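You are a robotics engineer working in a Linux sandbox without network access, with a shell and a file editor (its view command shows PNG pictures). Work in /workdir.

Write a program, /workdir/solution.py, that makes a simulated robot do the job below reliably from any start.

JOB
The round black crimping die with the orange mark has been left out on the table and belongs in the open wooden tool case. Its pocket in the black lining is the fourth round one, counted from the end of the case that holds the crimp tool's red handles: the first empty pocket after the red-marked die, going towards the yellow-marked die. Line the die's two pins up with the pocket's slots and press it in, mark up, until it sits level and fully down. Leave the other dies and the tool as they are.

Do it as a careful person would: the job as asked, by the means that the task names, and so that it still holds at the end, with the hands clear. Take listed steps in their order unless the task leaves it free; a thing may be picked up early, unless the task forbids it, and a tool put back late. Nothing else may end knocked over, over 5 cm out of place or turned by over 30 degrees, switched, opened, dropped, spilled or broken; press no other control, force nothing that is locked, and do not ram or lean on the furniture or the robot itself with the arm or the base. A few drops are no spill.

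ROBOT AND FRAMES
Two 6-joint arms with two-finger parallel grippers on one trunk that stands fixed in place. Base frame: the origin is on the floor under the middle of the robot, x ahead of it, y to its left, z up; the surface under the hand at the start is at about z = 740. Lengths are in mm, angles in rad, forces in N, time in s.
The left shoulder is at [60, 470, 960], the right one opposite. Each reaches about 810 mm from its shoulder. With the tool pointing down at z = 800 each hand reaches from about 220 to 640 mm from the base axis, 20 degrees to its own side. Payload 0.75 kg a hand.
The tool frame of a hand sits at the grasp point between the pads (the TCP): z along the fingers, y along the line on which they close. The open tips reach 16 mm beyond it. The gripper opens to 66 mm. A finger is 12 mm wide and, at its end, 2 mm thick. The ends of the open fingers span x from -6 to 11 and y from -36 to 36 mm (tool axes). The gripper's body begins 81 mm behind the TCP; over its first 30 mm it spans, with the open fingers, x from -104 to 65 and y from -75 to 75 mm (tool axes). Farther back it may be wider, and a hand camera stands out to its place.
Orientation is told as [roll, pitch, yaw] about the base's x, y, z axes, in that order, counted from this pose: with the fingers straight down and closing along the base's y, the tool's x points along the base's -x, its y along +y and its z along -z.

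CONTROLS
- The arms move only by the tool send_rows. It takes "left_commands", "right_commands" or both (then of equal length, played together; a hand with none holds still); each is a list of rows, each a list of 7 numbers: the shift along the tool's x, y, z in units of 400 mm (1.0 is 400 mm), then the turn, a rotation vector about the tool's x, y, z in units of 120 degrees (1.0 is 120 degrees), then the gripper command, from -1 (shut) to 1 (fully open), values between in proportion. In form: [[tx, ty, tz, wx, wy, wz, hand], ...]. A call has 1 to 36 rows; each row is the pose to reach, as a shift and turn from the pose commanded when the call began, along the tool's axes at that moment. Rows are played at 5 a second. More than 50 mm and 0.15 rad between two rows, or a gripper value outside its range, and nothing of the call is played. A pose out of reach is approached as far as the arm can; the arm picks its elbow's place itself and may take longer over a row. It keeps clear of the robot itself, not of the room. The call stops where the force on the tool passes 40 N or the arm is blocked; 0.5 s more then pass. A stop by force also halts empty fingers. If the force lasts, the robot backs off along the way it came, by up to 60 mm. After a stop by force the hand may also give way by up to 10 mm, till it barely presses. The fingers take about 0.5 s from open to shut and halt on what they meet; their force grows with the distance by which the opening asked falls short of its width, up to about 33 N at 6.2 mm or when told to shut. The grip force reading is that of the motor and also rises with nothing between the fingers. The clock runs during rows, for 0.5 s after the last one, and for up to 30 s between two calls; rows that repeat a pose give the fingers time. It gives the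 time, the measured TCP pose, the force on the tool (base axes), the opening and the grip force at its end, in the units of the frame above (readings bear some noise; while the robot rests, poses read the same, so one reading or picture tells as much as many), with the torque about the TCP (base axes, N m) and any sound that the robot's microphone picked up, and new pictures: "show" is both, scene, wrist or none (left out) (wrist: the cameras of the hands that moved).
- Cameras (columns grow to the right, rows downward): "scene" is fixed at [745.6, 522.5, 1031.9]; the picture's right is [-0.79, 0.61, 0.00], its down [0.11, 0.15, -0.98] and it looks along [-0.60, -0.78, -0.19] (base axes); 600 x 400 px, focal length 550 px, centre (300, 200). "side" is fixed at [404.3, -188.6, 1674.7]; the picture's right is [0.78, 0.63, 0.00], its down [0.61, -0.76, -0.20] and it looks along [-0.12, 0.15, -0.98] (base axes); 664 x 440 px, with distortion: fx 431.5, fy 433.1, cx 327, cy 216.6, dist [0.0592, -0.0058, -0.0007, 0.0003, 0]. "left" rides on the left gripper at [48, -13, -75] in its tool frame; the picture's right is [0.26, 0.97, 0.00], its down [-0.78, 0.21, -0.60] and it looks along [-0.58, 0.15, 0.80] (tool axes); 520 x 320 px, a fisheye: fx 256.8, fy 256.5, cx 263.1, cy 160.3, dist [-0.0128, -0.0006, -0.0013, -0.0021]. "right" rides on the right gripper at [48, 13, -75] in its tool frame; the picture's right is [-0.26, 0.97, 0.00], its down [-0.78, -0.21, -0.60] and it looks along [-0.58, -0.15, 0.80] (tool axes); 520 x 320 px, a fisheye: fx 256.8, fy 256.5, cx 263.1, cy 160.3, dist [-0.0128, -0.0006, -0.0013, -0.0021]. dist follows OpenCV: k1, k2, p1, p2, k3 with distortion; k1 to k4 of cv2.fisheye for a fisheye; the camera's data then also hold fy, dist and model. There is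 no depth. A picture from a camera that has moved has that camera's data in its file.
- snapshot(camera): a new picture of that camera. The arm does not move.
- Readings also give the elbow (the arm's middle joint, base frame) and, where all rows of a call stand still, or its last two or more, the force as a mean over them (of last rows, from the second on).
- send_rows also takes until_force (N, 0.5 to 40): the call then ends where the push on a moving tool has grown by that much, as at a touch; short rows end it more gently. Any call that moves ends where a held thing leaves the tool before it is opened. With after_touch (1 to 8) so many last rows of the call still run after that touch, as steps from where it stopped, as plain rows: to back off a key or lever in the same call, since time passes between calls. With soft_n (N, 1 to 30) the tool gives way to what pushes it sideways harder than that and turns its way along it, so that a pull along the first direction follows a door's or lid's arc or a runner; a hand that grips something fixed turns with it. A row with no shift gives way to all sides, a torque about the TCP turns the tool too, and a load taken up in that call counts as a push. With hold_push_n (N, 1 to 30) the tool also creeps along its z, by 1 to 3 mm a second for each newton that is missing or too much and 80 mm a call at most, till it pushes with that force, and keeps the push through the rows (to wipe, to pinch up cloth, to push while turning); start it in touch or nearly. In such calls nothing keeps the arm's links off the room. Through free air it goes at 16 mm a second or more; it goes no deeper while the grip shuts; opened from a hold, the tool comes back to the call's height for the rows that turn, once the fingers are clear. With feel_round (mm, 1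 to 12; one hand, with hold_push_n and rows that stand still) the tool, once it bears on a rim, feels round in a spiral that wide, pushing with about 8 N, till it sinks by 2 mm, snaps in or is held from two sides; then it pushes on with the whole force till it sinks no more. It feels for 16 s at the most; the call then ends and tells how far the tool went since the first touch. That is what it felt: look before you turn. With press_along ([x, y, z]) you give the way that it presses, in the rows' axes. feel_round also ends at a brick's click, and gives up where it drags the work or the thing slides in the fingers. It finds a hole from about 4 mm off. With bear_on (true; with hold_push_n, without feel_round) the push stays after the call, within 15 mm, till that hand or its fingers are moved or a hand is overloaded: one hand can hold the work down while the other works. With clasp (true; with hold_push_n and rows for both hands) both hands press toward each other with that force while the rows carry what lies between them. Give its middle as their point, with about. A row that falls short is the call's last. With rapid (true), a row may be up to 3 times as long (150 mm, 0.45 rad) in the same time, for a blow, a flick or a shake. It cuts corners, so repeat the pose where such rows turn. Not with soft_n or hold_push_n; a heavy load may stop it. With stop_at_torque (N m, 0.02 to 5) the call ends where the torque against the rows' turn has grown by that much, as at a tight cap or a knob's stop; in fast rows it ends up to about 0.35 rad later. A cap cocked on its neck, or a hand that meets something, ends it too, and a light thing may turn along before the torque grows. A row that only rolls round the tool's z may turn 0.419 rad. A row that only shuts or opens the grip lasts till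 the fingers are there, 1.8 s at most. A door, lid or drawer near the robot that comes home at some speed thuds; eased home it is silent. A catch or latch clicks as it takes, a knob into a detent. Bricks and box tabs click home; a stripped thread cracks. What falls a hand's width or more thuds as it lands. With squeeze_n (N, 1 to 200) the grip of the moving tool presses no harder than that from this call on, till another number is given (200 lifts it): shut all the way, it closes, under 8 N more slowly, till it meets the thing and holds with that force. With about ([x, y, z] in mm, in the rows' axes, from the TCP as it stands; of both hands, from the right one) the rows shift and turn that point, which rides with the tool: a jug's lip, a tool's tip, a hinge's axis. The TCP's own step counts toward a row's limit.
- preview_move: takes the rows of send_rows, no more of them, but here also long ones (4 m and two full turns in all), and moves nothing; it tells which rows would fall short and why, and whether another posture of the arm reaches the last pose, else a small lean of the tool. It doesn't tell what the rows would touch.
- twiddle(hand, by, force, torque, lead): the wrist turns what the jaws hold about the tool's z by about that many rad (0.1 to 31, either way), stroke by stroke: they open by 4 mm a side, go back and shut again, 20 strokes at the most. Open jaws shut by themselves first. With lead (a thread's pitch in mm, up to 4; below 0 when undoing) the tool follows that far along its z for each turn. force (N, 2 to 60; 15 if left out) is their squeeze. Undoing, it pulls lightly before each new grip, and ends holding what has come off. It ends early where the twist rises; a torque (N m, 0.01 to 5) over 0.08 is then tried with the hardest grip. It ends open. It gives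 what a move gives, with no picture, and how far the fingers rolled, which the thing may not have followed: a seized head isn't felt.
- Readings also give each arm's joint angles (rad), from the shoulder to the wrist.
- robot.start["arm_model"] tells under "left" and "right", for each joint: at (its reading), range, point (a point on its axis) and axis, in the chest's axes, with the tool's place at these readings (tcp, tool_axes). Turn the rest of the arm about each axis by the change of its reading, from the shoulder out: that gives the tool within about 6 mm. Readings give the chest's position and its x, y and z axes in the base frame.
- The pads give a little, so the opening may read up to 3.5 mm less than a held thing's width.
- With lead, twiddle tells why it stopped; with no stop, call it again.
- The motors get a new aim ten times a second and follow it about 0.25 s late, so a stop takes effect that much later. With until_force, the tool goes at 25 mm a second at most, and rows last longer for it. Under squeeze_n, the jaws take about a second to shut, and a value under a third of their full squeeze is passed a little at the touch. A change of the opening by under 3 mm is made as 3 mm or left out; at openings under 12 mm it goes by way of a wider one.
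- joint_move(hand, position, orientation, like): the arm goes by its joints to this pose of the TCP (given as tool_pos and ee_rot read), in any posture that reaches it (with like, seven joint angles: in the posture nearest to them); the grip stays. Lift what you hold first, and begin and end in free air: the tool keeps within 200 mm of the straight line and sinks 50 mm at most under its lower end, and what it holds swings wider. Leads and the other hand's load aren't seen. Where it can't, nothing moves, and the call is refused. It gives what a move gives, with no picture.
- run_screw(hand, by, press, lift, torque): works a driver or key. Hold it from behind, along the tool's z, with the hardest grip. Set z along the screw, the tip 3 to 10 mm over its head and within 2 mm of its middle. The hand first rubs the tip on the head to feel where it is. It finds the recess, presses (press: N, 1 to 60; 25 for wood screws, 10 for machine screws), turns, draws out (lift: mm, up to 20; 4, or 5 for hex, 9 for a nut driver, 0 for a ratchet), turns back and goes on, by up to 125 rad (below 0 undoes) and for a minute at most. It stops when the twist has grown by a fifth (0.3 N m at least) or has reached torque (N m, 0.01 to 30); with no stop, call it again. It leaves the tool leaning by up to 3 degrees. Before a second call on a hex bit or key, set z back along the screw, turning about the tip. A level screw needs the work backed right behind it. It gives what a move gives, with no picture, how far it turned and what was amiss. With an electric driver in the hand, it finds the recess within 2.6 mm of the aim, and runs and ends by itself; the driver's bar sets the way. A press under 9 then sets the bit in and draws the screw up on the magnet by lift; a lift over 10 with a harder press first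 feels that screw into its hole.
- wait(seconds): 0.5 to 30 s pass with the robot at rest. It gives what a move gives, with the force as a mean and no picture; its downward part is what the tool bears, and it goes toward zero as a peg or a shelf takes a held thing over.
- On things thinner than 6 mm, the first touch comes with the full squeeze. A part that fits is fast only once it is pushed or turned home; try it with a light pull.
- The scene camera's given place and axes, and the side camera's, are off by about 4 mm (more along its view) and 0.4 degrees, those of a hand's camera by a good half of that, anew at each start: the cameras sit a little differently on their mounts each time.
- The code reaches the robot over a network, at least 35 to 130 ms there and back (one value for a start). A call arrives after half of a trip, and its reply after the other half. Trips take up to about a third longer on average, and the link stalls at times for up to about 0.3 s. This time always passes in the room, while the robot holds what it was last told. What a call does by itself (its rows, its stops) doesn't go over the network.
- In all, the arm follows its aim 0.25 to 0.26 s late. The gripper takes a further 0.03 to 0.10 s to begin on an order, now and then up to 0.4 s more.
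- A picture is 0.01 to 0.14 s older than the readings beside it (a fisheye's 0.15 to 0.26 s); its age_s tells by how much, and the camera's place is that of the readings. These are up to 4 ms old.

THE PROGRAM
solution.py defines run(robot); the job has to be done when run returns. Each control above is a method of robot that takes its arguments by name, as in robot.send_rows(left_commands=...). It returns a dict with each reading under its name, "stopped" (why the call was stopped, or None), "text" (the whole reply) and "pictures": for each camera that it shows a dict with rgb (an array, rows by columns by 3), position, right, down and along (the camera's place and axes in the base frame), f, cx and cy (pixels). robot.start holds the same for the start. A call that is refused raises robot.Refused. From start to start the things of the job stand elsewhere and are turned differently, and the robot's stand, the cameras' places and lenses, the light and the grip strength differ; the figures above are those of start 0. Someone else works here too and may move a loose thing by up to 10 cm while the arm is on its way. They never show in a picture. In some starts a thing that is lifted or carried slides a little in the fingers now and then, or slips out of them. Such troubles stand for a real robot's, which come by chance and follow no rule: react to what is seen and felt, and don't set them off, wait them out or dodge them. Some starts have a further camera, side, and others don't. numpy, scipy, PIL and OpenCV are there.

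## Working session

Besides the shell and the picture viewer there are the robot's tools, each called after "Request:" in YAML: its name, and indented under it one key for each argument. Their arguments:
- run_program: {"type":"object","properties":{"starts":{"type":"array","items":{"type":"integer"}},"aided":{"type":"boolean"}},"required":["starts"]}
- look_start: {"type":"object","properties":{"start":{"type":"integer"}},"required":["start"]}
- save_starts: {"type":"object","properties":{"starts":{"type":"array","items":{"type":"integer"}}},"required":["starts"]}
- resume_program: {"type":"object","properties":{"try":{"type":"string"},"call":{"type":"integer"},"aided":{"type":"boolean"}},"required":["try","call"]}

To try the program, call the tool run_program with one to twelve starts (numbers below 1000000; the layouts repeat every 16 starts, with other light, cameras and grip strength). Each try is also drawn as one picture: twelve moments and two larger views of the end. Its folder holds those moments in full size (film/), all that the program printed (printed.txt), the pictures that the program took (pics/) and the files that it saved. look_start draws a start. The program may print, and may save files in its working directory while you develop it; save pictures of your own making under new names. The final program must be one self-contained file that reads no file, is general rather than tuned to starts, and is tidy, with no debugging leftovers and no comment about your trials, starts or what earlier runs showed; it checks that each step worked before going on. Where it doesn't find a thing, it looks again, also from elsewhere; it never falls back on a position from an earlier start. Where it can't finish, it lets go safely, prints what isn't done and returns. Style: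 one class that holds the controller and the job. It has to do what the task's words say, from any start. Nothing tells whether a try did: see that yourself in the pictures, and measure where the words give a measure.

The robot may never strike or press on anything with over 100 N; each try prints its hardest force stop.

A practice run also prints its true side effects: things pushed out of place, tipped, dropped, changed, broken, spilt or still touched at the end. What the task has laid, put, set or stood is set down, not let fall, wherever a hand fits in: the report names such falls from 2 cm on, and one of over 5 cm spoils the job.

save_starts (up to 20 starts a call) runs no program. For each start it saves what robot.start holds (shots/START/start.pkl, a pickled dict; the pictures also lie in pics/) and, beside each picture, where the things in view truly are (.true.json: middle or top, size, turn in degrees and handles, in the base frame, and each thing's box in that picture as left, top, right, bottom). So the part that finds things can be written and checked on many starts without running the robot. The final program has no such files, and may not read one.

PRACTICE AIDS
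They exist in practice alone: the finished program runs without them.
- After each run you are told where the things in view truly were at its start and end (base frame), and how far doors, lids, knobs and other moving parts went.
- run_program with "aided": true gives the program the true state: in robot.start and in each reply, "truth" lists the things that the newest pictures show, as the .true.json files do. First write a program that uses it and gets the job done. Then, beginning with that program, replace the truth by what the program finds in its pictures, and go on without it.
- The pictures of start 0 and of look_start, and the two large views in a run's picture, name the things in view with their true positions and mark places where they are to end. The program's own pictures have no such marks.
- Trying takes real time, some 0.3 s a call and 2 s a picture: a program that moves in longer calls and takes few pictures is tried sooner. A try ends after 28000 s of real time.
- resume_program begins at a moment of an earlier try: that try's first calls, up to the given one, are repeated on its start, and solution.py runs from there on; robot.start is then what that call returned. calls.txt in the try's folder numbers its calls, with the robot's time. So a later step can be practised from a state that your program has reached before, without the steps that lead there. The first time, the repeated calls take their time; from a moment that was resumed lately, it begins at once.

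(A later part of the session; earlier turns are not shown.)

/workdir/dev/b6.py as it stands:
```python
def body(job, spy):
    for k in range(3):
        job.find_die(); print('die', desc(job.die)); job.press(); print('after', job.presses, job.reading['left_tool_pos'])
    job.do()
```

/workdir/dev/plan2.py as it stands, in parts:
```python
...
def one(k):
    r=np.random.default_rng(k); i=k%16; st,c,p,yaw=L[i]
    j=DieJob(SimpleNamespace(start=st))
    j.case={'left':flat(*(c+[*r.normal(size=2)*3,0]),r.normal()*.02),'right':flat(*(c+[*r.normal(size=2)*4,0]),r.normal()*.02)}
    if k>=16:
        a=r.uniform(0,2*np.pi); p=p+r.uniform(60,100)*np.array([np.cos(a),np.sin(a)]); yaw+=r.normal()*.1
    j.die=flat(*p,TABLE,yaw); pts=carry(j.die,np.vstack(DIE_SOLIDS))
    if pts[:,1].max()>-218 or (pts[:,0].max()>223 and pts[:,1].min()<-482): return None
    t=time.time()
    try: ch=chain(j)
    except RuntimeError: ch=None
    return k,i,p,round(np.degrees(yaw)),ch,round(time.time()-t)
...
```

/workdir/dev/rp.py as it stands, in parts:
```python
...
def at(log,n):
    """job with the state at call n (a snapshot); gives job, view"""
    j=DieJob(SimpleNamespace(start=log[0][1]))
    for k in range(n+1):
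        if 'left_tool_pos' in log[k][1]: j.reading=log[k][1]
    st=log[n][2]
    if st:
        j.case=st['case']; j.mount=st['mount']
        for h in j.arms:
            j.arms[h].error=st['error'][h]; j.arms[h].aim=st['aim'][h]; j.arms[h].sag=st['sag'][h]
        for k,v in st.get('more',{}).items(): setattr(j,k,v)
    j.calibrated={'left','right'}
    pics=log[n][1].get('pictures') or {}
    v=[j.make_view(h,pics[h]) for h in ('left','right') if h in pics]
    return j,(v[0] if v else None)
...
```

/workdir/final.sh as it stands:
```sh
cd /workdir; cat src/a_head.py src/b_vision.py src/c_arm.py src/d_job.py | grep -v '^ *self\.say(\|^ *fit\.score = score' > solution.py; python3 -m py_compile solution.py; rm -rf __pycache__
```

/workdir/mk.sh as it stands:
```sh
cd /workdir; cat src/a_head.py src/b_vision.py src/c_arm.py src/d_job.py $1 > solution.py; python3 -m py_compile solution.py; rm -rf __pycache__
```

```bash
cd /workdir && sed -i 's/SimpleNamespace(start=log\[0\]\[1\])/SimpleNamespace(start=log[0][1],Refused=KeyboardInterrupt)/' dev/rp.py && sed -i 's/SimpleNamespace(start=st)/SimpleNamespace(start=st,Refused=KeyboardInterrupt)/' dev/plan2.py && python3 dev/mkres.py 016_start23 137 dev/b6.py && grep -c BLOB solution.py
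```

```text
2
```

Request:
resume_program:
  try: "016_start23"
  call: 137
  aided: true

```text
start 23: the program ran to its end; ended at 295 s after 72 calls; force stops 1, the hardest at 40 N; side effects: none; picture: runs/025_start23/film.png
truly, at the start (base frame, mm): orange marked die middle [563.0, -268.0, 746.0], turned 108.0 degrees; fourth die pocket top [440.0, 77.0, 751.0], turned -90.0 degrees; small hex key middle [443.0, -102.0, 752.0], turned -90.0 degrees; spare screw packet middle [467.0, -72.0, 757.0], turned -90.0 degrees; locator die middle [432.0, -37.0, 757.0], turned -90.0 degrees; yellow marked die middle [440.0, 2.0, 757.0], turned -90.0 degrees; red marked die middle [441.0, 113.0, 757.0], turned -90.0 degrees; crimp ram middle [505.0, -55.0, 758.0], slid to -0.0 (shut 0.0, open 4.0); crimp tool case middle [477.0, 44.0, 755.0], turned -90.0 degrees; crimp tool handle middle [489.0, 133.0, 759.0], turned to -0.0 degrees (shut 0.0, open 13.0); crimp tool middle [522.0, 45.0, 759.0], turned -90.0 degrees; crimp gauge middle [516.0, 110.0, 753.0], turned -84.0 degrees; test set power switch middle [681.0, -466.0, 889.0], turned to -14.0 degrees (shut -14.0, open 14.0); second case latch middle [717.0, -79.0, 900.0], turned to 84.0 degrees (shut 0.0, open 110.0); test phone cord middle [475.0, 279.0, 769.0]; instruction sheet middle [636.0, 34.0, 824.0], its own corners [[692.0, -108.0, 876.0], [692.0, 176.0, 876.0], [580.0, 176.0, 772.0], [580.0, -108.0, 773.0]], 76% lying open
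truly, at the end (base frame, mm): orange marked die middle [441.0, 75.0, 757.0], turned -91.0 degrees; fourth die pocket top [440.0, 77.0, 751.0], turned -90.0 degrees; green tie wire middle [455.0, 421.0, 758.0]; test phone cord middle [475.0, 279.0, 769.0]; gun lever middle [454.0, 473.0, 753.0], turned to -0.0 degrees (shut 0.0, open 20.0); termination gun middle [472.0, 477.0, 753.0], turned -90.0 degrees; carton lid middle [541.0, 351.0, 775.0], turned to 238.7 degrees (shut 0.0, open 240.0); wire hook middle [479.0, 513.0, 751.0], turned -56.0 degrees; phone hook switch middle [550.0, 290.0, 780.0], slid to 0.0 (shut 0.0, open 8.0); outer fold of the carton lid middle [539.0, 384.0, 741.0], turned to 0.7 degrees (shut -58.0, open 150.0); phone carton middle [543.0, 279.0, 775.0], turned -90.0 degrees; test phone middle [551.0, 286.0, 771.0], turned -90.0 degrees; star key middle [610.0, 298.0, 803.0], slid to -0.0 (shut 0.0, open 2.0); zero key middle [610.0, 286.0, 803.0], slid to -0.0 (shut 0.0, open 2.0); hash key middle [610.0, 275.0, 803.0], slid to -0.0 (shut 0.0, open 2.0); seven key middle [621.0, 298.0, 803.0], slid to -0.0 (shut 0.0, open 2.0)
truly, parts that move: crimp ram slides from 0 (shut) to 4 (open) mm: -0 at the start, -0 to -0 on the way, -0 at the end; crimp tool handle turns from 0 (shut) to 13 (open) degrees: -0 at the start, -0 to -0 on the way, -0 at the end; test set power switch turns from -14 (shut) to 14 (open) degrees: -14 at the start, -14 to -14 on the way, -14 at the end; second case latch turns from 0 (shut) to 110 (open) degrees: 84 at the start, 84 to 84 on the way, 84 at the end; phone hook switch slides from 0 (shut) to 8 (open) mm: 0 at the start, 0 to 0 on the way, 0 at the end; case lid turns from 0 (shut) to 137 (open)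 degrees: 137 at the start, 137 to 137 on the way, 137 at the end; gun lever turns from 0 (shut) to 20 (open) degrees: -0 at the start, -0 to -0 on the way, -0 at the end; carton lid turns from 0 (shut) to 240 (open) degrees: 238.7 at the start, 238.7 to 238.7 on the way, 238.7 at the end
die [ -0.2  -1.7 -12.1] rpy [  1.1  -2.4 179.9]
after 1 [441.6, 70.3, 811.9]
die [ -0.2  -1.6 -12.2] rpy [  0.4  -2.5 179.9]
after 2 [442.7, 72.0, 812.5]
die [ -0.2  -1.2 -11.9] rpy [ -0.2  -2.3 180. ]
   STOP 58 stopped in row 5 (left hand): the force on the tool passed its limit at 40 N (the readings are from after the stop); the commanded pose is now the measured one | 
after 3 [442.0, 70.3, 813.7]
The die sits level and fully down in its pocket.
```

```bash
cd /workdir && grep -h "pressed\|TRUE" $(ls -d runs/*_start23 | tail -1)/debug.txt
```

```text
   TRUE 1 [441.0, 75.0, 757.0] -90.0 0 [751.0, 763.0]
17 pressed [-6.2, 5.7, 17.5] [-4.83, 5.84, 17.8]
39 pressed [-5.3, 5.7, 30.2] [-5.44, 5.72, 29.89]
   TRUE 58 [441.0, 75.0, 757.0] -91.0 0 [751.0, 763.0]
58 pressed [-6.6, 5.9, 0.3] None
```

```bash
cd /workdir && bash final.sh && grep -c "BLOB\|say(" solution.py; md5sum solution.py; cp solution.py dev/final_v2.py; awk 'length>116' solution.py
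```

```text
0
6835961b0a30de7bf06ad1baaf271567  solution.py
```

Request:
run_program:
  starts: [2014,2011,2010,2015,2000,2003,2030,2027,2006,2005]

```text
start 2014: the program ran to its end; ended at 349 s after 194 calls; force stops 0; side effects: none; picture: runs/026_start2014/film.png
truly, at the start (base frame, mm): orange marked die middle [529.0, -262.0, 746.0], turned 29.0 degrees; fourth die pocket top [490.0, 77.0, 751.0], turned -90.0 degrees; yellow marked die middle [490.0, 2.0, 757.0], turned -90.0 degrees; red marked die middle [491.0, 113.0, 757.0], turned -90.0 degrees; locator die middle [482.0, -37.0, 757.0], turned -90.0 degrees; crimp tool case middle [527.0, 44.0, 755.0], turned -90.0 degrees; spare screw packet middle [517.0, -72.0, 757.0], turned -90.0 degrees; crimp tool handle middle [539.0, 133.0, 759.0], turned to -0.0 degrees (shut 0.0, open 13.0); small hex key middle [493.0, -102.0, 752.0], turned -90.0 degrees; crimp ram middle [555.0, -55.0, 758.0], slid to -0.0 (shut 0.0, open 4.0); crimp tool middle [572.0, 45.0, 759.0], turned -90.0 degrees; crimp gauge middle [566.0, 110.0, 753.0], turned -84.0 degrees; test phone cord middle [525.0, 279.0, 769.0]; red jumper wire middle [531.0, 261.0, 745.0]; instruction sheet middle [686.0, 34.0, 824.0], its own corners [[742.0, -108.0, 876.0], [742.0, 176.0, 876.0], [630.0, 176.0, 772.0], [630.0, -108.0, 773.0]], 76% lying open; case lid middle [692.0, 44.0, 821.0], turned to 137.0 degrees (shut 0.0, open 137.0)
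truly, at the end (base frame, mm): orange marked die middle [490.0, 77.0, 757.0], turned -91.0 degrees; fourth die pocket top [489.0, 77.0, 751.0], turned -90.0 degrees; green tie wire middle [505.0, 421.0, 758.0]; gun lever middle [504.0, 473.0, 753.0], turned to -0.0 degrees (shut 0.0, open 20.0); test phone cord middle [525.0, 279.0, 769.0]; termination gun middle [522.0, 477.0, 753.0], turned -90.0 degrees; wire hook middle [529.0, 513.0, 751.0], turned -56.0 degrees; carton lid middle [591.0, 351.0, 775.0], turned to 238.7 degrees (shut 0.0, open 240.0); red jumper wire middle [531.0, 261.0, 745.0]; phone hook switch middle [600.0, 290.0, 780.0], slid to 0.0 (shut 0.0, open 8.0); outer fold of the carton lid middle [589.0, 384.0, 741.0], turned to 0.7 degrees (shut -58.0, open 150.0); phone carton middle [593.0, 279.0, 775.0], turned -90.0 degrees; test phone middle [601.0, 286.0, 771.0], turned -90.0 degrees; small hex key middle [491.0, -101.0, 752.0], turned -90.0 degrees; clamp screw middle [547.0, 601.0, 756.0], turned to -0.0 degrees (shut 0.0, open 360.0); red marked die middle [491.0, 114.0, 757.0], turned -90.0 degrees
truly, parts that move: crimp tool handle turns from 0 (shut) to 13 (open) degrees: -0 at the start, -0 to -0 on the way, -0 at the end; crimp ram slides from 0 (shut) to 4 (open) mm: -0 at the start, -0 to -0 on the way, -0 at the end; case lid turns from 0 (shut) to 137 (open) degrees: 137 at the start, 137 to 137 on the way, 137 at the end; gun lever turns from 0 (shut) to 20 (open) degrees: -0 at the start, -0 to -0 on the way, -0 at the end; carton lid turns from 0 (shut) to 240 (open) degrees: 238.7 at the start, 238.7 to 238.7 on the way, 238.7 at the end; phone hook switch slides from 0 (shut) to 8 (open) mm: 0 at the start, 0 to 0 on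 the way, 0 at the end; outer fold of the carton lid turns from -58 (shut) to 150 (open) degrees: 0.7 at the start, 0.7 to 0.7 on the way, 0.7 at the end; clamp screw turns from 0 (shut) to 360 (open) degrees: -0 at the start, -0 to -0 on the way, -0 at the end
Starting the step again: the case is not seen where it was.
Starting the step again: the case is not seen where it was.
The die sits level and fully down in its pocket.

start 2011: the program ran to its end; ended at 185 s after 125 calls; force stops 0; side effects: none; picture: runs/026_start2011/film.png
truly, at the start (base frame, mm): orange marked die middle [672.0, -260.0, 746.0], turned 162.0 degrees; fourth die pocket top [490.0, 77.0, 751.0], turned -90.0 degrees; yellow marked die middle [490.0, 2.0, 757.0], turned -90.0 degrees; red marked die middle [491.0, 113.0, 757.0], turned -90.0 degrees; locator die middle [482.0, -37.0, 757.0], turned -90.0 degrees; crimp tool case middle [527.0, 45.0, 755.0], turned -90.0 degrees; crimp tool handle middle [539.0, 133.0, 759.0], turned to -0.0 degrees (shut 0.0, open 13.0); spare screw packet middle [517.0, -72.0, 757.0], turned -90.0 degrees; small hex key middle [493.0, -102.0, 752.0], turned -90.0 degrees; crimp gauge middle [566.0, 110.0, 753.0], turned -84.0 degrees; crimp ram middle [555.0, -54.0, 758.0], slid to -0.0 (shut 0.0, open 4.0); crimp tool middle [572.0, 45.0, 759.0], turned -90.0 degrees; test phone cord middle [525.0, 279.0, 769.0]
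truly, at the end (base frame, mm): orange marked die middle [490.0, 77.0, 757.0], turned -90.0 degrees; fourth die pocket top [490.0, 77.0, 751.0], turned -90.0 degrees; green tie wire middle [505.0, 421.0, 758.0]; gun lever middle [504.0, 473.0, 753.0], turned to -0.0 degrees (shut 0.0, open 20.0); test phone cord middle [525.0, 279.0, 769.0]; termination gun middle [522.0, 477.0, 753.0], turned -90.0 degrees; wire hook middle [529.0, 513.0, 751.0], turned -56.0 degrees; carton lid middle [591.0, 352.0, 775.0], turned to 238.7 degrees (shut 0.0, open 240.0); phone hook switch middle [600.0, 290.0, 780.0], slid to 0.0 (shut 0.0, open 8.0); small hex key middle [493.0, -102.0, 752.0], turned -90.0 degrees; outer fold of the carton lid middle [589.0, 384.0, 741.0], turned to 0.7 degrees (shut -58.0, open 150.0); phone carton middle [593.0, 279.0, 775.0], turned -90.0 degrees; test phone middle [601.0, 286.0, 771.0], turned -90.0 degrees; spare screw packet middle [517.0, -72.0, 757.0], turned -90.0 degrees; clamp screw middle [547.0, 601.0, 756.0], turned to -0.0 degrees (shut 0.0, open 360.0); red marked die middle [491.0, 113.0, 757.0], turned -90.0 degrees
truly, parts that move: crimp tool handle turns from 0 (shut) to 13 (open) degrees: -0 at the start, -0 to -0 on the way, -0 at the end; crimp ram slides from 0 (shut) to 4 (open) mm: -0 at the start, -0 to -0 on the way, -0 at the end; test set power switch turns from -14 (shut) to 14 (open) degrees: -14 at the start, -14 to -14 on the way, -14 at the end; case lid turns from 0 (shut) to 137 (open) degrees: 137 at the start, 137 to 137 on the way, 137 at the end; second case latch turns from 0 (shut) to 110 (open) degrees: 84 at the start, 84 to 84 on the way, 84 at the end; gun lever turns from 0 (shut) to 20 (open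) degrees: -0 at the start, -0 to -0 on the way, -0 at the end; carton lid turns from 0 (shut) to 240 (open) degrees: 238.7 at the start, 238.7 to 238.7 on the way, 238.7 at the end; phone hook switch slides from 0 (shut) to 8 (open) mm: 0 at the start, 0 to 0 on the way, 0 at the end
Starting the step again: the right hand has lost its hold on the die.
The die sits level and fully down in its pocket.

start 2010: the program ran to its end; ended at 212 s after 132 calls; force stops 0; side effects: none; picture: runs/026_start2010/film.png
truly, at the start (base frame, mm): orange marked die middle [569.0, -142.0, 746.0], turned 6.0 degrees; fourth die pocket top [490.0, 177.0, 751.0], turned -90.0 degrees; red marked die middle [491.0, 213.0, 757.0], turned -90.0 degrees; small hex key middle [493.0, -2.0, 752.0], turned -90.0 degrees; crimp tool handle middle [539.0, 233.0, 759.0], turned to -0.0 degrees (shut 0.0, open 13.0); yellow marked die middle [490.0, 102.0, 757.0], turned -90.0 degrees; crimp tool case middle [527.0, 145.0, 755.0], turned -90.0 degrees; spare screw packet middle [517.0, 28.0, 757.0], turned -90.0 degrees; crimp gauge middle [566.0, 210.0, 753.0], turned -84.0 degrees; locator die middle [482.0, 63.0, 757.0], turned -90.0 degrees; test phone cord middle [525.0, 379.0, 769.0]; crimp tool middle [572.0, 145.0, 759.0], turned -90.0 degrees; red jumper wire middle [531.0, 361.0, 745.0]; crimp ram middle [555.0, 46.0, 758.0], slid to -0.0 (shut 0.0, open 4.0); phone hook switch middle [600.0, 390.0, 780.0], slid to 0.0 (shut 0.0, open 8.0); phone carton middle [593.0, 379.0, 775.0], turned -90.0 degrees
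truly, at the end (base frame, mm): orange marked die middle [490.0, 176.0, 757.0], turned -90.0 degrees; fourth die pocket top [490.0, 177.0, 751.0], turned -90.0 degrees; test phone cord middle [525.0, 379.0, 769.0]; red jumper wire middle [531.0, 361.0, 745.0]; green tie wire middle [505.0, 521.0, 758.0]; red marked die middle [491.0, 213.0, 757.0], turned -90.0 degrees; phone hook switch middle [600.0, 390.0, 780.0], slid to 0.0 (shut 0.0, open 8.0); carton lid middle [591.0, 452.0, 775.0], turned to 238.7 degrees (shut 0.0, open 240.0); crimp tool handle middle [539.0, 233.0, 759.0], turned to -0.0 degrees (shut 0.0, open 13.0); phone carton middle [593.0, 379.0, 775.0], turned -90.0 degrees; gun lever middle [504.0, 573.0, 753.0], turned to -0.0 degrees (shut 0.0, open 20.0); test phone middle [601.0, 386.0, 771.0], turned -90.0 degrees; termination gun middle [522.0, 577.0, 753.0], turned -90.0 degrees; outer fold of the carton lid middle [589.0, 484.0, 741.0], turned to 0.7 degrees (shut -58.0, open 150.0); crimp gauge middle [566.0, 210.0, 753.0], turned -84.0 degrees; wire hook middle [529.0, 613.0, 751.0], turned -56.0 degrees
truly, parts that move: crimp tool handle turns from 0 (shut) to 13 (open) degrees: -0 at the start, -0 to -0 on the way, -0 at the end; crimp ram slides from 0 (shut) to 4 (open) mm: -0 at the start, -0 to -0 on the way, -0 at the end; phone hook switch slides from 0 (shut) to 8 (open) mm: 0 at the start, 0 to 0 on the way, 0 at the end; case lid turns from 0 (shut) to 137 (open) degrees: 137 at the start, 137 to 137 on the way, 137 at the end; second case latch turns from 0 (shut) to 110 (open) degrees: 84 at the start, 84 to 84.1 on the way, 84.1 at the end; carton lid turns from 0 (shut) to 240 (open) degrees: 238.7 at the start, 238.7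 to 238.7 on the way, 238.7 at the end; gun lever turns from 0 (shut) to 20 (open) degrees: -0 at the start, -0 to -0 on the way, -0 at the end; outer fold of the carton lid turns from -58 (shut) to 150 (open) degrees: 0.7 at the start, 0.7 to 0.7 on the way, 0.7 at the end
The die sits level and fully down in its pocket.

start 2015: the program ran to its end; ended at 161 s after 119 calls; force stops 0; side effects: none; picture: runs/026_start2015/film.png
truly, at the start (base frame, mm): orange marked die middle [582.0, -238.0, 746.0], turned -95.0 degrees; fourth die pocket top [490.0, 127.0, 751.0], turned -90.0 degrees; yellow marked die middle [490.0, 52.0, 757.0], turned -90.0 degrees; locator die middle [482.0, 13.0, 757.0], turned -90.0 degrees; red marked die middle [491.0, 163.0, 757.0], turned -90.0 degrees; small hex key middle [493.0, -52.0, 752.0], turned -90.0 degrees; crimp tool case middle [527.0, 94.0, 755.0], turned -90.0 degrees; spare screw packet middle [517.0, -22.0, 757.0], turned -90.0 degrees; test set power switch middle [731.0, -416.0, 889.0], turned to -14.0 degrees (shut -14.0, open 14.0); crimp tool handle middle [539.0, 183.0, 759.0], turned to -0.0 degrees (shut 0.0, open 13.0); crimp ram middle [555.0, -5.0, 758.0], slid to -0.0 (shut 0.0, open 4.0); crimp tool middle [572.0, 95.0, 759.0], turned -90.0 degrees; crimp gauge middle [566.0, 160.0, 753.0], turned -84.0 degrees; mode dial middle [712.0, -536.0, 890.0], turned to -100.0 degrees (shut -100.0, open 50.0); instruction sheet middle [686.0, 84.0, 824.0], its own corners [[742.0, -58.0, 876.0], [742.0, 226.0, 876.0], [630.0, 226.0, 772.0], [630.0, -58.0, 773.0]], 76% lying open; test phone cord middle [525.0, 329.0, 769.0]
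truly, at the end (base frame, mm): orange marked die middle [491.0, 125.0, 757.0], turned -90.0 degrees; fourth die pocket top [490.0, 127.0, 751.0], turned -90.0 degrees; test phone cord middle [525.0, 329.0, 769.0]; green tie wire middle [505.0, 471.0, 758.0]; gun lever middle [504.0, 523.0, 753.0], turned to -0.0 degrees (shut 0.0, open 20.0); carton lid middle [591.0, 401.0, 775.0], turned to 238.7 degrees (shut 0.0, open 240.0); phone hook switch middle [600.0, 340.0, 780.0], slid to 0.0 (shut 0.0, open 8.0); termination gun middle [523.0, 527.0, 753.0], turned -90.0 degrees; phone carton middle [593.0, 329.0, 775.0], turned -90.0 degrees; red marked die middle [492.0, 164.0, 757.0], turned -91.0 degrees; wire hook middle [529.0, 563.0, 751.0], turned -56.0 degrees; test phone middle [601.0, 336.0, 771.0], turned -90.0 degrees; outer fold of the carton lid middle [589.0, 434.0, 741.0], turned to 0.7 degrees (shut -58.0, open 150.0); crimp tool handle middle [539.0, 182.0, 759.0], turned to -0.0 degrees (shut 0.0, open 13.0); star key middle [660.0, 348.0, 803.0], slid to -0.0 (shut 0.0, open 2.0); zero key middle [660.0, 336.0, 803.0], slid to -0.0 (shut 0.0, open 2.0)
truly, parts that move: test set power switch turns from -14 (shut) to 14 (open) degrees: -14 at the start, -14 to -14 on the way, -14 at the end; crimp tool handle turns from 0 (shut) to 13 (open) degrees: -0 at the start, -0 to -0 on the way, -0 at the end; crimp ram slides from 0 (shut) to 4 (open) mm: -0 at the start, -0 to -0 on the way, -0 at the end; mode dial turns from -100 (shut) to 50 (open) degrees: -100 at the start, -100 to -100 on the way, -100 at the end; case lid turns from 0 (shut) to 137 (open) degrees: 137 at the start, 137 to 137 on the way, 137 at the end; second case latch turns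 from 0 (shut) to 110 (open) degrees: 84 at the start, 84 to 84.1 on the way, 84.1 at the end; gun lever turns from 0 (shut) to 20 (open) degrees: -0 at the start, -0 to -0 on the way, -0 at the end; carton lid turns from 0 (shut) to 240 (open) degrees: 238.7 at the start, 238.7 to 238.7 on the way, 238.7 at the end
The die sits level and fully down in its pocket.

start 2000: the program ran to its end; ended at 225 s after 142 calls; force stops 0; side effects: none; picture: runs/026_start2000/film.png
truly, at the start (base frame, mm): orange marked die middle [461.0, -287.0, 746.0], turned -53.0 degrees; fourth die pocket top [390.0, 77.0, 751.0], turned -90.0 degrees; yellow marked die middle [390.0, 2.0, 757.0], turned -90.0 degrees; red marked die middle [391.0, 113.0, 757.0], turned -90.0 degrees; locator die middle [382.0, -37.0, 757.0], turned -90.0 degrees; crimp tool case middle [427.0, 45.0, 755.0], turned -90.0 degrees; crimp tool handle middle [439.0, 133.0, 759.0], turned to -0.0 degrees (shut 0.0, open 13.0); crimp tool middle [472.0, 45.0, 759.0], turned -90.0 degrees; spare screw packet middle [417.0, -72.0, 757.0], turned -90.0 degrees; crimp gauge middle [466.0, 110.0, 753.0], turned -84.0 degrees; crimp ram middle [455.0, -54.0, 758.0], slid to -0.0 (shut 0.0, open 4.0); small hex key middle [393.0, -102.0, 752.0], turned -90.0 degrees; instruction sheet middle [586.0, 34.0, 824.0], its own corners [[642.0, -108.0, 876.0], [641.0, 176.0, 876.0], [530.0, 176.0, 772.0], [530.0, -108.0, 773.0]], 76% lying open; case lid middle [592.0, 44.0, 821.0], turned to 137.0 degrees (shut 0.0, open 137.0); test phone plug middle [416.0, 242.0, 749.0], turned -90.0 degrees; test phone cord middle [425.0, 279.0, 769.0]
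truly, at the end (base frame, mm): orange marked die middle [390.0, 77.0, 757.0], turned -90.0 degrees; fourth die pocket top [390.0, 77.0, 751.0], turned -90.0 degrees; green tie wire middle [405.0, 421.0, 758.0]; test phone cord middle [425.0, 279.0, 769.0]; gun lever middle [404.0, 473.0, 753.0], turned to -0.0 degrees (shut 0.0, open 20.0); carton lid middle [491.0, 352.0, 775.0], turned to 238.7 degrees (shut 0.0, open 240.0); termination gun middle [422.0, 477.0, 753.0], turned -90.0 degrees; phone hook switch middle [500.0, 290.0, 780.0], slid to 0.0 (shut 0.0, open 8.0); wire hook middle [429.0, 513.0, 751.0], turned -56.0 degrees; test phone plug middle [416.0, 242.0, 749.0], turned -90.0 degrees; red jumper wire middle [431.0, 261.0, 745.0]; phone carton middle [493.0, 279.0, 775.0], turned -90.0 degrees; outer fold of the carton lid middle [489.0, 384.0, 741.0], turned to 0.7 degrees (shut -58.0, open 150.0); test phone middle [501.0, 286.0, 771.0], turned -90.0 degrees; small hex key middle [393.0, -102.0, 752.0], turned -90.0 degrees; test set power switch middle [631.0, -466.0, 889.0], turned to -14.0 degrees (shut -14.0, open 14.0)
truly, parts that move: crimp tool handle turns from 0 (shut) to 13 (open) degrees: -0 at the start, -0 to -0 on the way, -0 at the end; crimp ram slides from 0 (shut) to 4 (open) mm: -0 at the start, -0 to -0 on the way, -0 at the end; case lid turns from 0 (shut) to 137 (open) degrees: 137 at the start, 137 to 137 on the way, 137 at the end; gun lever turns from 0 (shut) to 20 (open) degrees: -0 at the start, -0 to -0 on the way, -0 at the end; carton lid turns from 0 (shut) to 240 (open) degrees: 238.7 at the start, 238.7 to 238.7 on the way, 238.7 at the end; phone hook switch slides from 0 (shut) to 8 (open) mm: 0 at the start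, 0 to 0 on the way, 0 at the end; outer fold of the carton lid turns from -58 (shut) to 150 (open) degrees: 0.7 at the start, 0.7 to 0.7 on the way, 0.7 at the end; star key slides from 0 (shut) to 2 (open) mm: -0 at the start, -0 to -0 on the way, -0 at the end
Starting the step again: the die is not seen where it was.
The die sits level and fully down in its pocket.

start 2003: the program ran to its end; ended at 164 s after 109 calls; force stops 0; side effects: none; picture: runs/026_start2003/film.png
truly, at the start (base frame, mm): orange marked die middle [564.0, -249.0, 746.0], turned -39.0 degrees; fourth die pocket top [440.0, 127.0, 751.0], turned -90.0 degrees; small hex key middle [443.0, -52.0, 752.0], turned -90.0 degrees; spare screw packet middle [467.0, -22.0, 757.0], turned -90.0 degrees; locator die middle [432.0, 13.0, 757.0], turned -90.0 degrees; crimp ram middle [505.0, -5.0, 758.0], slid to -0.0 (shut 0.0, open 4.0); yellow marked die middle [440.0, 52.0, 757.0], turned -90.0 degrees; red marked die middle [441.0, 163.0, 757.0], turned -90.0 degrees; crimp tool case middle [477.0, 94.0, 755.0], turned -90.0 degrees; crimp tool middle [522.0, 95.0, 759.0], turned -90.0 degrees; crimp tool handle middle [489.0, 183.0, 759.0], turned to -0.0 degrees (shut 0.0, open 13.0); second case latch middle [717.0, -29.0, 900.0], turned to 84.0 degrees (shut 0.0, open 110.0); test set power switch middle [681.0, -416.0, 889.0], turned to -14.0 degrees (shut -14.0, open 14.0); crimp gauge middle [516.0, 160.0, 753.0], turned -84.0 degrees; instruction sheet middle [636.0, 84.0, 824.0], its own corners [[692.0, -58.0, 876.0], [692.0, 226.0, 876.0], [580.0, 226.0, 772.0], [580.0, -58.0, 773.0]], 76% lying open; case lid middle [642.0, 94.0, 821.0], turned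 to 137.0 degrees (shut 0.0, open 137.0)
truly, at the end (base frame, mm): orange marked die middle [440.0, 125.0, 757.0], turned -90.0 degrees; fourth die pocket top [440.0, 127.0, 751.0], turned -90.0 degrees; test phone cord middle [475.0, 329.0, 769.0]; green tie wire middle [455.0, 471.0, 758.0]; carton lid middle [541.0, 401.0, 775.0], turned to 238.7 degrees (shut 0.0, open 240.0); phone hook switch middle [550.0, 340.0, 780.0], slid to 0.0 (shut 0.0, open 8.0); gun lever middle [454.0, 523.0, 753.0], turned to -0.0 degrees (shut 0.0, open 20.0); phone carton middle [543.0, 329.0, 775.0], turned -90.0 degrees; termination gun middle [473.0, 527.0, 753.0], turned -90.0 degrees; test phone middle [551.0, 336.0, 771.0], turned -90.0 degrees; outer fold of the carton lid middle [539.0, 434.0, 741.0], turned to 0.7 degrees (shut -58.0, open 150.0); red marked die middle [441.0, 163.0, 757.0], turned -90.0 degrees; wire hook middle [479.0, 563.0, 751.0], turned -56.0 degrees; crimp tool handle middle [489.0, 183.0, 759.0], turned to -0.0 degrees (shut 0.0, open 13.0); test set power switch middle [681.0, -416.0, 889.0], turned to -14.0 degrees (shut -14.0, open 14.0); crimp gauge middle [516.0, 160.0, 753.0], turned -84.0 degrees
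truly, parts that move: crimp ram slides from 0 (shut) to 4 (open) mm: -0 at the start, -0 to -0 on the way, -0 at the end; crimp tool handle turns from 0 (shut) to 13 (open) degrees: -0 at the start, -0 to -0 on the way, -0 at the end; second case latch turns from 0 (shut) to 110 (open) degrees: 84 at the start, 84 to 84 on the way, 84 at the end; test set power switch turns from -14 (shut) to 14 (open) degrees: -14 at the start, -14 to -14 on the way, -14 at the end; case lid turns from 0 (shut) to 137 (open) degrees: 137 at the start, 137 to 137 on the way, 137 at the end; mode dial turns from -100 (shut) to 50 (open) degrees: -100 at the start, -100 to -100 on the way, -100 at the end; carton lid turns from 0 (shut) to 240 (open) degrees: 238.7 at the start, 238.7 to 238.7 on the way, 238.7 at the end; gun lever turns from 0 (shut) to 20 (open) degrees: -0 at the start, -0 to -0 on the way, -0 at the end
The die sits level and fully down in its pocket.

start 2030: the program ran to its end; ended at 192 s after 124 calls; force stops 0; side effects: none; picture: runs/026_start2030/film.png
truly, at the start (base frame, mm): orange marked die middle [529.0, -262.0, 746.0], turned 29.0 degrees; fourth die pocket top [490.0, 77.0, 751.0], turned -90.0 degrees; red marked die middle [491.0, 113.0, 757.0], turned -90.0 degrees; yellow marked die middle [490.0, 2.0, 757.0], turned -90.0 degrees; locator die middle [482.0, -37.0, 757.0], turned -90.0 degrees; crimp tool case middle [527.0, 44.0, 755.0], turned -90.0 degrees; crimp tool handle middle [539.0, 133.0, 759.0], turned to -0.0 degrees (shut 0.0, open 13.0); crimp gauge middle [566.0, 110.0, 753.0], turned -84.0 degrees; spare screw packet middle [517.0, -72.0, 757.0], turned -90.0 degrees; crimp tool middle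 [572.0, 45.0, 759.0], turned -90.0 degrees; test phone plug middle [516.0, 242.0, 749.0], turned -90.0 degrees; small hex key middle [493.0, -102.0, 752.0], turned -90.0 degrees; crimp ram middle [555.0, -55.0, 758.0], slid to -0.0 (shut 0.0, open 4.0); test phone cord middle [525.0, 279.0, 769.0]; red jumper wire middle [531.0, 261.0, 745.0]; instruction sheet middle [686.0, 34.0, 824.0], its own corners [[742.0, -108.0, 876.0], [742.0, 176.0, 876.0], [630.0, 176.0, 772.0], [630.0, -108.0, 773.0]], 76% lying open
truly, at the end (base frame, mm): orange marked die middle [491.0, 75.0, 757.0], turned -90.0 degrees; fourth die pocket top [490.0, 77.0, 751.0], turned -90.0 degrees; green tie wire middle [505.0, 421.0, 758.0]; gun lever middle [504.0, 473.0, 753.0], turned to -0.0 degrees (shut 0.0, open 20.0); test phone cord middle [525.0, 279.0, 769.0]; termination gun middle [522.0, 477.0, 753.0], turned -90.0 degrees; test phone plug middle [516.0, 242.0, 749.0], turned -90.0 degrees; wire hook middle [529.0, 513.0, 751.0], turned -56.0 degrees; carton lid middle [591.0, 351.0, 775.0], turned to 238.7 degrees (shut 0.0, open 240.0); red jumper wire middle [531.0, 261.0, 745.0]; phone hook switch middle [600.0, 290.0, 780.0], slid to 0.0 (shut 0.0, open 8.0); outer fold of the carton lid middle [589.0, 384.0, 741.0], turned to 0.7 degrees (shut -58.0, open 150.0); phone carton middle [593.0, 279.0, 775.0], turned -90.0 degrees; small hex key middle [493.0, -102.0, 752.0], turned -90.0 degrees; test phone middle [601.0, 286.0, 771.0], turned -90.0 degrees; clamp screw middle [547.0, 601.0, 756.0], turned to -0.0 degrees (shut 0.0, open 360.0)
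truly, parts that move: crimp tool handle turns from 0 (shut) to 13 (open) degrees: -0 at the start, -0 to -0 on the way, -0 at the end; crimp ram slides from 0 (shut) to 4 (open) mm: -0 at the start, -0 to -0 on the way, -0 at the end; case lid turns from 0 (shut) to 137 (open) degrees: 137 at the start, 137 to 137 on the way, 137 at the end; gun lever turns from 0 (shut) to 20 (open) degrees: -0 at the start, -0 to -0 on the way, -0 at the end; carton lid turns from 0 (shut) to 240 (open) degrees: 238.7 at the start, 238.7 to 238.7 on the way, 238.7 at the end; phone hook switch slides from 0 (shut) to 8 (open) mm: 0 at the start, 0 to 0 on the way, 0 at the end; outer fold of the carton lid turns from -58 (shut) to 150 (open) degrees: 0.7 at the start, 0.7 to 0.7 on the way, 0.7 at the end; test set power switch turns from -14 (shut) to 14 (open) degrees: -14 at the start, -14 to -14 on the way, -14 at the end
Starting the step again: the left hand has lost its hold on the die.
The die sits level and fully down in its pocket.

start 2027: the program ran to its end; ended at 149 s after 106 calls; force stops 0; side effects: none; picture: runs/026_start2027/film.png
truly, at the start (base frame, mm): orange marked die middle [672.0, -260.0, 746.0], turned 162.0 degrees; fourth die pocket top [490.0, 77.0, 751.0], turned -90.0 degrees; red marked die middle [491.0, 113.0, 757.0], turned -90.0 degrees; yellow marked die middle [490.0, 2.0, 757.0], turned -90.0 degrees; small hex key middle [493.0, -102.0, 752.0], turned -90.0 degrees; locator die middle [482.0, -37.0, 757.0], turned -90.0 degrees; crimp tool case middle [527.0, 44.0, 755.0], turned -90.0 degrees; crimp tool handle middle [539.0, 133.0, 759.0], turned to -0.0 degrees (shut 0.0, open 13.0); spare screw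 packet middle [517.0, -72.0, 757.0], turned -90.0 degrees; crimp gauge middle [566.0, 110.0, 753.0], turned -84.0 degrees; test phone plug middle [516.0, 242.0, 749.0], turned -90.0 degrees; crimp tool middle [572.0, 45.0, 759.0], turned -90.0 degrees; crimp ram middle [555.0, -55.0, 758.0], slid to -0.0 (shut 0.0, open 4.0); test phone cord middle [525.0, 279.0, 769.0]; red jumper wire middle [531.0, 261.0, 745.0]; instruction sheet middle [686.0, 34.0, 824.0], its own corners [[742.0, -108.0, 876.0], [742.0, 176.0, 876.0], [630.0, 176.0, 772.0], [630.0, -108.0, 773.0]], 76% lying open
truly, at the end (base frame, mm): orange marked die middle [491.0, 75.0, 757.0], turned -90.0 degrees; fourth die pocket top [490.0, 77.0, 751.0], turned -90.0 degrees; green tie wire middle [505.0, 421.0, 758.0]; gun lever middle [504.0, 473.0, 753.0], turned to -0.0 degrees (shut 0.0, open 20.0); test phone cord middle [525.0, 279.0, 769.0]; termination gun middle [522.0, 477.0, 753.0], turned -90.0 degrees; test phone plug middle [516.0, 242.0, 749.0], turned -90.0 degrees; wire hook middle [529.0, 513.0, 751.0], turned -56.0 degrees; carton lid middle [591.0, 351.0, 775.0], turned to 238.7 degrees (shut 0.0, open 240.0); red jumper wire middle [531.0, 261.0, 745.0]; phone hook switch middle [600.0, 290.0, 780.0], slid to 0.0 (shut 0.0, open 8.0); outer fold of the carton lid middle [589.0, 384.0, 741.0], turned to 0.7 degrees (shut -58.0, open 150.0); phone carton middle [593.0, 279.0, 775.0], turned -90.0 degrees; small hex key middle [493.0, -102.0, 752.0], turned -90.0 degrees; test phone middle [601.0, 286.0, 771.0], turned -90.0 degrees; star key middle [660.0, 298.0, 803.0], slid to -0.0 (shut 0.0, open 2.0)
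truly, parts that move: crimp tool handle turns from 0 (shut) to 13 (open) degrees: -0 at the start, -0 to -0 on the way, -0 at the end; crimp ram slides from 0 (shut) to 4 (open) mm: -0 at the start, -0 to -0 on the way, -0 at the end; case lid turns from 0 (shut) to 137 (open) degrees: 137 at the start, 137 to 137 on the way, 137 at the end; second case latch turns from 0 (shut) to 110 (open) degrees: 84 at the start, 84 to 84 on the way, 84 at the end; gun lever turns from 0 (shut) to 20 (open) degrees: -0 at the start, -0 to -0 on the way, -0 at the end; carton lid turns from 0 (shut) to 240 (open) degrees: 238.7 at the start, 238.7 to 238.7 on the way, 238.7 at the end; phone hook switch slides from 0 (shut) to 8 (open) mm: 0 at the start, 0 to 0 on the way, 0 at the end; outer fold of the carton lid turns from -58 (shut) to 150 (open) degrees: 0.7 at the start, 0.7 to 0.7 on the way, 0.7 at the end
The die sits level and fully down in its pocket.

start 2006: the program ran to its end; ended at 190 s after 127 calls; force stops 0; side effects: none; picture: runs/026_start2006/film.png
truly, at the start (base frame, mm): orange marked die middle [542.0, -311.0, 746.0], turned 168.0 degrees; fourth die pocket top [440.0, 77.0, 751.0], turned -90.0 degrees; red marked die middle [441.0, 113.0, 757.0], turned -90.0 degrees; yellow marked die middle [440.0, 2.0, 757.0], turned -90.0 degrees; locator die middle [432.0, -37.0, 757.0], turned -90.0 degrees; crimp tool case middle [477.0, 44.0, 755.0], turned -90.0 degrees; crimp tool handle middle [489.0, 133.0, 759.0], turned to -0.0 degrees (shut 0.0, open 13.0); crimp gauge middle [516.0, 110.0, 753.0], turned -84.0 degrees; crimp tool middle [522.0, 45.0, 759.0], turned -90.0 degrees; spare screw packet middle [467.0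, -72.0, 757.0], turned -90.0 degrees; crimp ram middle [505.0, -55.0, 758.0], slid to -0.0 (shut 0.0, open 4.0); small hex key middle [443.0, -102.0, 752.0], turned -90.0 degrees; test phone cord middle [475.0, 279.0, 769.0]; instruction sheet middle [636.0, 34.0, 824.0], its own corners [[692.0, -108.0, 876.0], [692.0, 176.0, 876.0], [580.0, 176.0, 772.0], [580.0, -108.0, 773.0]], 76% lying open; case lid middle [642.0, 44.0, 821.0], turned to 137.0 degrees (shut 0.0, open 137.0); phone carton middle [543.0, 279.0, 775.0], turned -90.0 degrees
truly, at the end (base frame, mm): orange marked die middle [440.0, 76.0, 757.0], turned -90.0 degrees; fourth die pocket top [440.0, 77.0, 751.0], turned -90.0 degrees; green tie wire middle [455.0, 421.0, 758.0]; test phone cord middle [475.0, 279.0, 769.0]; gun lever middle [454.0, 473.0, 753.0], turned to -0.0 degrees (shut 0.0, open 20.0); termination gun middle [472.0, 477.0, 753.0], turned -90.0 degrees; carton lid middle [541.0, 351.0, 775.0], turned to 238.7 degrees (shut 0.0, open 240.0); wire hook middle [479.0, 513.0, 751.0], turned -56.0 degrees; phone hook switch middle [550.0, 290.0, 780.0], slid to 0.0 (shut 0.0, open 8.0); phone carton middle [543.0, 279.0, 775.0], turned -90.0 degrees; outer fold of the carton lid middle [539.0, 384.0, 741.0], turned to 0.7 degrees (shut -58.0, open 150.0); test phone middle [551.0, 286.0, 771.0], turned -90.0 degrees; small hex key middle [443.0, -102.0, 752.0], turned -90.0 degrees; clamp screw middle [497.0, 601.0, 756.0], turned to -0.0 degrees (shut 0.0, open 360.0); spare screw packet middle [467.0, -72.0, 757.0], turned -90.0 degrees; gun lever middle [593.0, 484.0, 753.0], turned to -0.0 degrees (shut 0.0, open 20.0)
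truly, parts that move: crimp tool handle turns from 0 (shut) to 13 (open) degrees: -0 at the start, -0 to -0 on the way, -0 at the end; crimp ram slides from 0 (shut) to 4 (open) mm: -0 at the start, -0 to -0 on the way, -0 at the end; case lid turns from 0 (shut) to 137 (open) degrees: 137 at the start, 137 to 137 on the way, 137 at the end; second case latch turns from 0 (shut) to 110 (open) degrees: 84 at the start, 84 to 84 on the way, 84 at the end; gun lever turns from 0 (shut) to 20 (open) degrees: -0 at the start, -0 to -0 on the way, -0 at the end; carton lid turns from 0 (shut) to 240 (open) degrees: 238.7 at the start, 238.7 to 238.7 on the way, 238.7 at the end; outer fold of the carton lid turns from -58 (shut) to 150 (open) degrees: 0.7 at the start, 0.7 to 0.7 on the way, 0.7 at the end; clamp screw turns from 0 (shut) to 360 (open) degrees: -0 at the start, -0 to -0 on the way, -0 at the end
Starting the step again: the die is not seen where it was.
The die sits level and fully down in its pocket.

start 2005: the program ran to its end; ended at 164 s after 105 calls; force stops 0; side effects: none; picture: runs/026_start2005/film.png
truly, at the start (base frame, mm): orange marked die middle [479.0, -172.0, 746.0], turned -8.0 degrees; fourth die pocket top [440.0, 177.0, 751.0], turned -90.0 degrees; red marked die middle [441.0, 213.0, 757.0], turned -90.0 degrees; yellow marked die middle [440.0, 102.0, 757.0], turned -90.0 degrees; crimp tool handle middle [489.0, 233.0, 759.0], turned to -0.0 degrees (shut 0.0, open 13.0); crimp tool case middle [477.0, 144.0, 755.0], turned -90.0 degrees; locator die middle [432.0, 63.0, 757.0], turned -90.0 degrees; crimp gauge middle [516.0, 210.0, 753.0], turned -84.0 degrees; crimp tool middle [522.0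, 145.0, 759.0], turned -90.0 degrees; spare screw packet middle [467.0, 28.0, 757.0], turned -90.0 degrees; test phone cord middle [475.0, 379.0, 769.0]; crimp ram middle [505.0, 45.0, 758.0], slid to -0.0 (shut 0.0, open 4.0); red jumper wire middle [481.0, 361.0, 745.0]; instruction sheet middle [636.0, 134.0, 824.0], its own corners [[692.0, -8.0, 876.0], [692.0, 276.0, 876.0], [580.0, 276.0, 772.0], [580.0, -8.0, 773.0]], 76% lying open; case lid middle [642.0, 144.0, 821.0], turned to 137.0 degrees (shut 0.0, open 137.0); small hex key middle [443.0, -2.0, 752.0], turned -90.0 degrees
truly, at the end (base frame, mm): orange marked die middle [441.0, 177.0, 757.0], turned -89.0 degrees; fourth die pocket top [440.0, 177.0, 751.0], turned -90.0 degrees; test phone cord middle [475.0, 379.0, 769.0]; red jumper wire middle [481.0, 361.0, 745.0]; green tie wire middle [455.0, 521.0, 758.0]; phone hook switch middle [550.0, 390.0, 780.0], slid to 0.0 (shut 0.0, open 8.0); red marked die middle [441.0, 213.0, 757.0], turned -90.0 degrees; carton lid middle [541.0, 451.0, 775.0], turned to 238.7 degrees (shut 0.0, open 240.0); phone carton middle [543.0, 379.0, 775.0], turned -90.0 degrees; crimp tool handle middle [489.0, 233.0, 759.0], turned to -0.0 degrees (shut 0.0, open 13.0); test phone middle [551.0, 386.0, 771.0], turned -90.0 degrees; gun lever middle [454.0, 573.0, 753.0], turned to -0.0 degrees (shut 0.0, open 20.0); termination gun middle [473.0, 577.0, 753.0], turned -90.0 degrees; outer fold of the carton lid middle [539.0, 484.0, 741.0], turned to 0.7 degrees (shut -58.0, open 150.0); crimp gauge middle [516.0, 210.0, 753.0], turned -84.0 degrees; test set power switch middle [681.0, -366.0, 889.0], turned to -14.0 degrees (shut -14.0, open 14.0)
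truly, parts that move: crimp tool handle turns from 0 (shut) to 13 (open) degrees: -0 at the start, -0 to -0 on the way, -0 at the end; crimp ram slides from 0 (shut) to 4 (open) mm: -0 at the start, -0 to -0 on the way, -0 at the end; case lid turns from 0 (shut) to 137 (open) degrees: 137 at the start, 137 to 137 on the way, 137 at the end; second case latch turns from 0 (shut) to 110 (open) degrees: 84 at the start, 84 to 84 on the way, 84 at the end; carton lid turns from 0 (shut) to 240 (open) degrees: 238.7 at the start, 238.7 to 238.7 on the way, 238.7 at the end; gun lever turns from 0 (shut) to 20 (open) degrees: -0 at the start, -0 to -0 on the way, -0 at the end; outer fold of the carton lid turns from -58 (shut) to 150 (open) degrees: 0.7 at the start, 0.7 to 0.7 on the way, 0.7 at the end; test set power switch turns from -14 (shut) to 14 (open) degrees: -14 at the start, -14 to -14 on the way, -14 at the end
The die sits level and fully down in its pocket.
```

```bash
cd /workdir && bash mk.sh dev/wrap.py
```

```text
(no output)
```

Request:
run_program:
  starts: [2014]
  aided: true

```text
start 2014: the program ran to its end; ended at 190 s after 118 calls; force stops 0; side effects: none; picture: runs/027_start2014/film.png
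truly, at the start (base frame, mm): orange marked die middle [529.0, -262.0, 746.0], turned 29.0 degrees; fourth die pocket top [490.0, 77.0, 751.0], turned -90.0 degrees; yellow marked die middle [490.0, 2.0, 757.0], turned -90.0 degrees; red marked die middle [491.0, 113.0, 757.0], turned -90.0 degrees; locator die middle [482.0, -37.0, 757.0], turned -90.0 degrees; crimp tool case middle [527.0, 44.0, 755.0], turned -90.0 degrees; spare screw packet middle [517.0, -72.0, 757.0], turned -90.0 degrees; crimp tool handle middle [539.0, 133.0, 759.0], turned to -0.0 degrees (shut 0.0, open 13.0); small hex key middle [493.0, -102.0, 752.0], turned -90.0 degrees; crimp ram middle [555.0, -55.0, 758.0], slid to -0.0 (shut 0.0, open 4.0); crimp tool middle [572.0, 45.0, 759.0], turned -90.0 degrees; crimp gauge middle [566.0, 110.0, 753.0], turned -84.0 degrees; test phone cord middle [525.0, 279.0, 769.0]; red jumper wire middle [531.0, 261.0, 745.0]; instruction sheet middle [686.0, 34.0, 824.0], its own corners [[742.0, -108.0, 876.0], [742.0, 176.0, 876.0], [630.0, 176.0, 772.0], [630.0, -108.0, 773.0]], 76% lying open; case lid middle [692.0, 44.0, 821.0], turned to 137.0 degrees (shut 0.0, open 137.0)
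truly, at the end (base frame, mm): orange marked die middle [490.0, 76.0, 757.0], turned -90.0 degrees; fourth die pocket top [490.0, 77.0, 751.0], turned -90.0 degrees; green tie wire middle [505.0, 421.0, 758.0]; gun lever middle [504.0, 473.0, 753.0], turned to -0.0 degrees (shut 0.0, open 20.0); test phone cord middle [525.0, 279.0, 769.0]; termination gun middle [522.0, 477.0, 753.0], turned -90.0 degrees; wire hook middle [529.0, 513.0, 751.0], turned -56.0 degrees; carton lid middle [591.0, 351.0, 775.0], turned to 238.7 degrees (shut 0.0, open 240.0); red jumper wire middle [531.0, 261.0, 745.0]; phone hook switch middle [600.0, 290.0, 780.0], slid to 0.0 (shut 0.0, open 8.0); outer fold of the carton lid middle [589.0, 384.0, 741.0], turned to 0.7 degrees (shut -58.0, open 150.0); phone carton middle [593.0, 279.0, 775.0], turned -90.0 degrees; small hex key middle [493.0, -102.0, 752.0], turned -90.0 degrees; test phone middle [601.0, 286.0, 771.0], turned -90.0 degrees; clamp screw middle [547.0, 601.0, 756.0], turned to -0.0 degrees (shut 0.0, open 360.0); red marked die middle [491.0, 113.0, 757.0], turned -90.0 degrees
truly, parts that move: crimp tool handle turns from 0 (shut) to 13 (open) degrees: -0 at the start, -0 to -0 on the way, -0 at the end; crimp ram slides from 0 (shut) to 4 (open) mm: -0 at the start, -0 to -0 on the way, -0 at the end; case lid turns from 0 (shut) to 137 (open) degrees: 137 at the start, 137 to 137 on the way, 137 at the end; gun lever turns from 0 (shut) to 20 (open) degrees: -0 at the start, -0 to -0 on the way, -0 at the end; carton lid turns from 0 (shut) to 240 (open) degrees: 238.7 at the start, 238.7 to 238.7 on the way, 238.7 at the end; phone hook switch slides from 0 (shut) to 8 (open) mm: 0 at the start, 0 to 0 on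 the way, 0 at the end; outer fold of the carton lid turns from -58 (shut) to 150 (open) degrees: 0.7 at the start, 0.7 to 0.7 on the way, 0.7 at the end; clamp screw turns from 0 (shut) to 360 (open) degrees: -0 at the start, -0 to -0 on the way, -0 at the end
Starting the step again: the die is not seen where it was.
The die sits level and fully down in its pocket.
```

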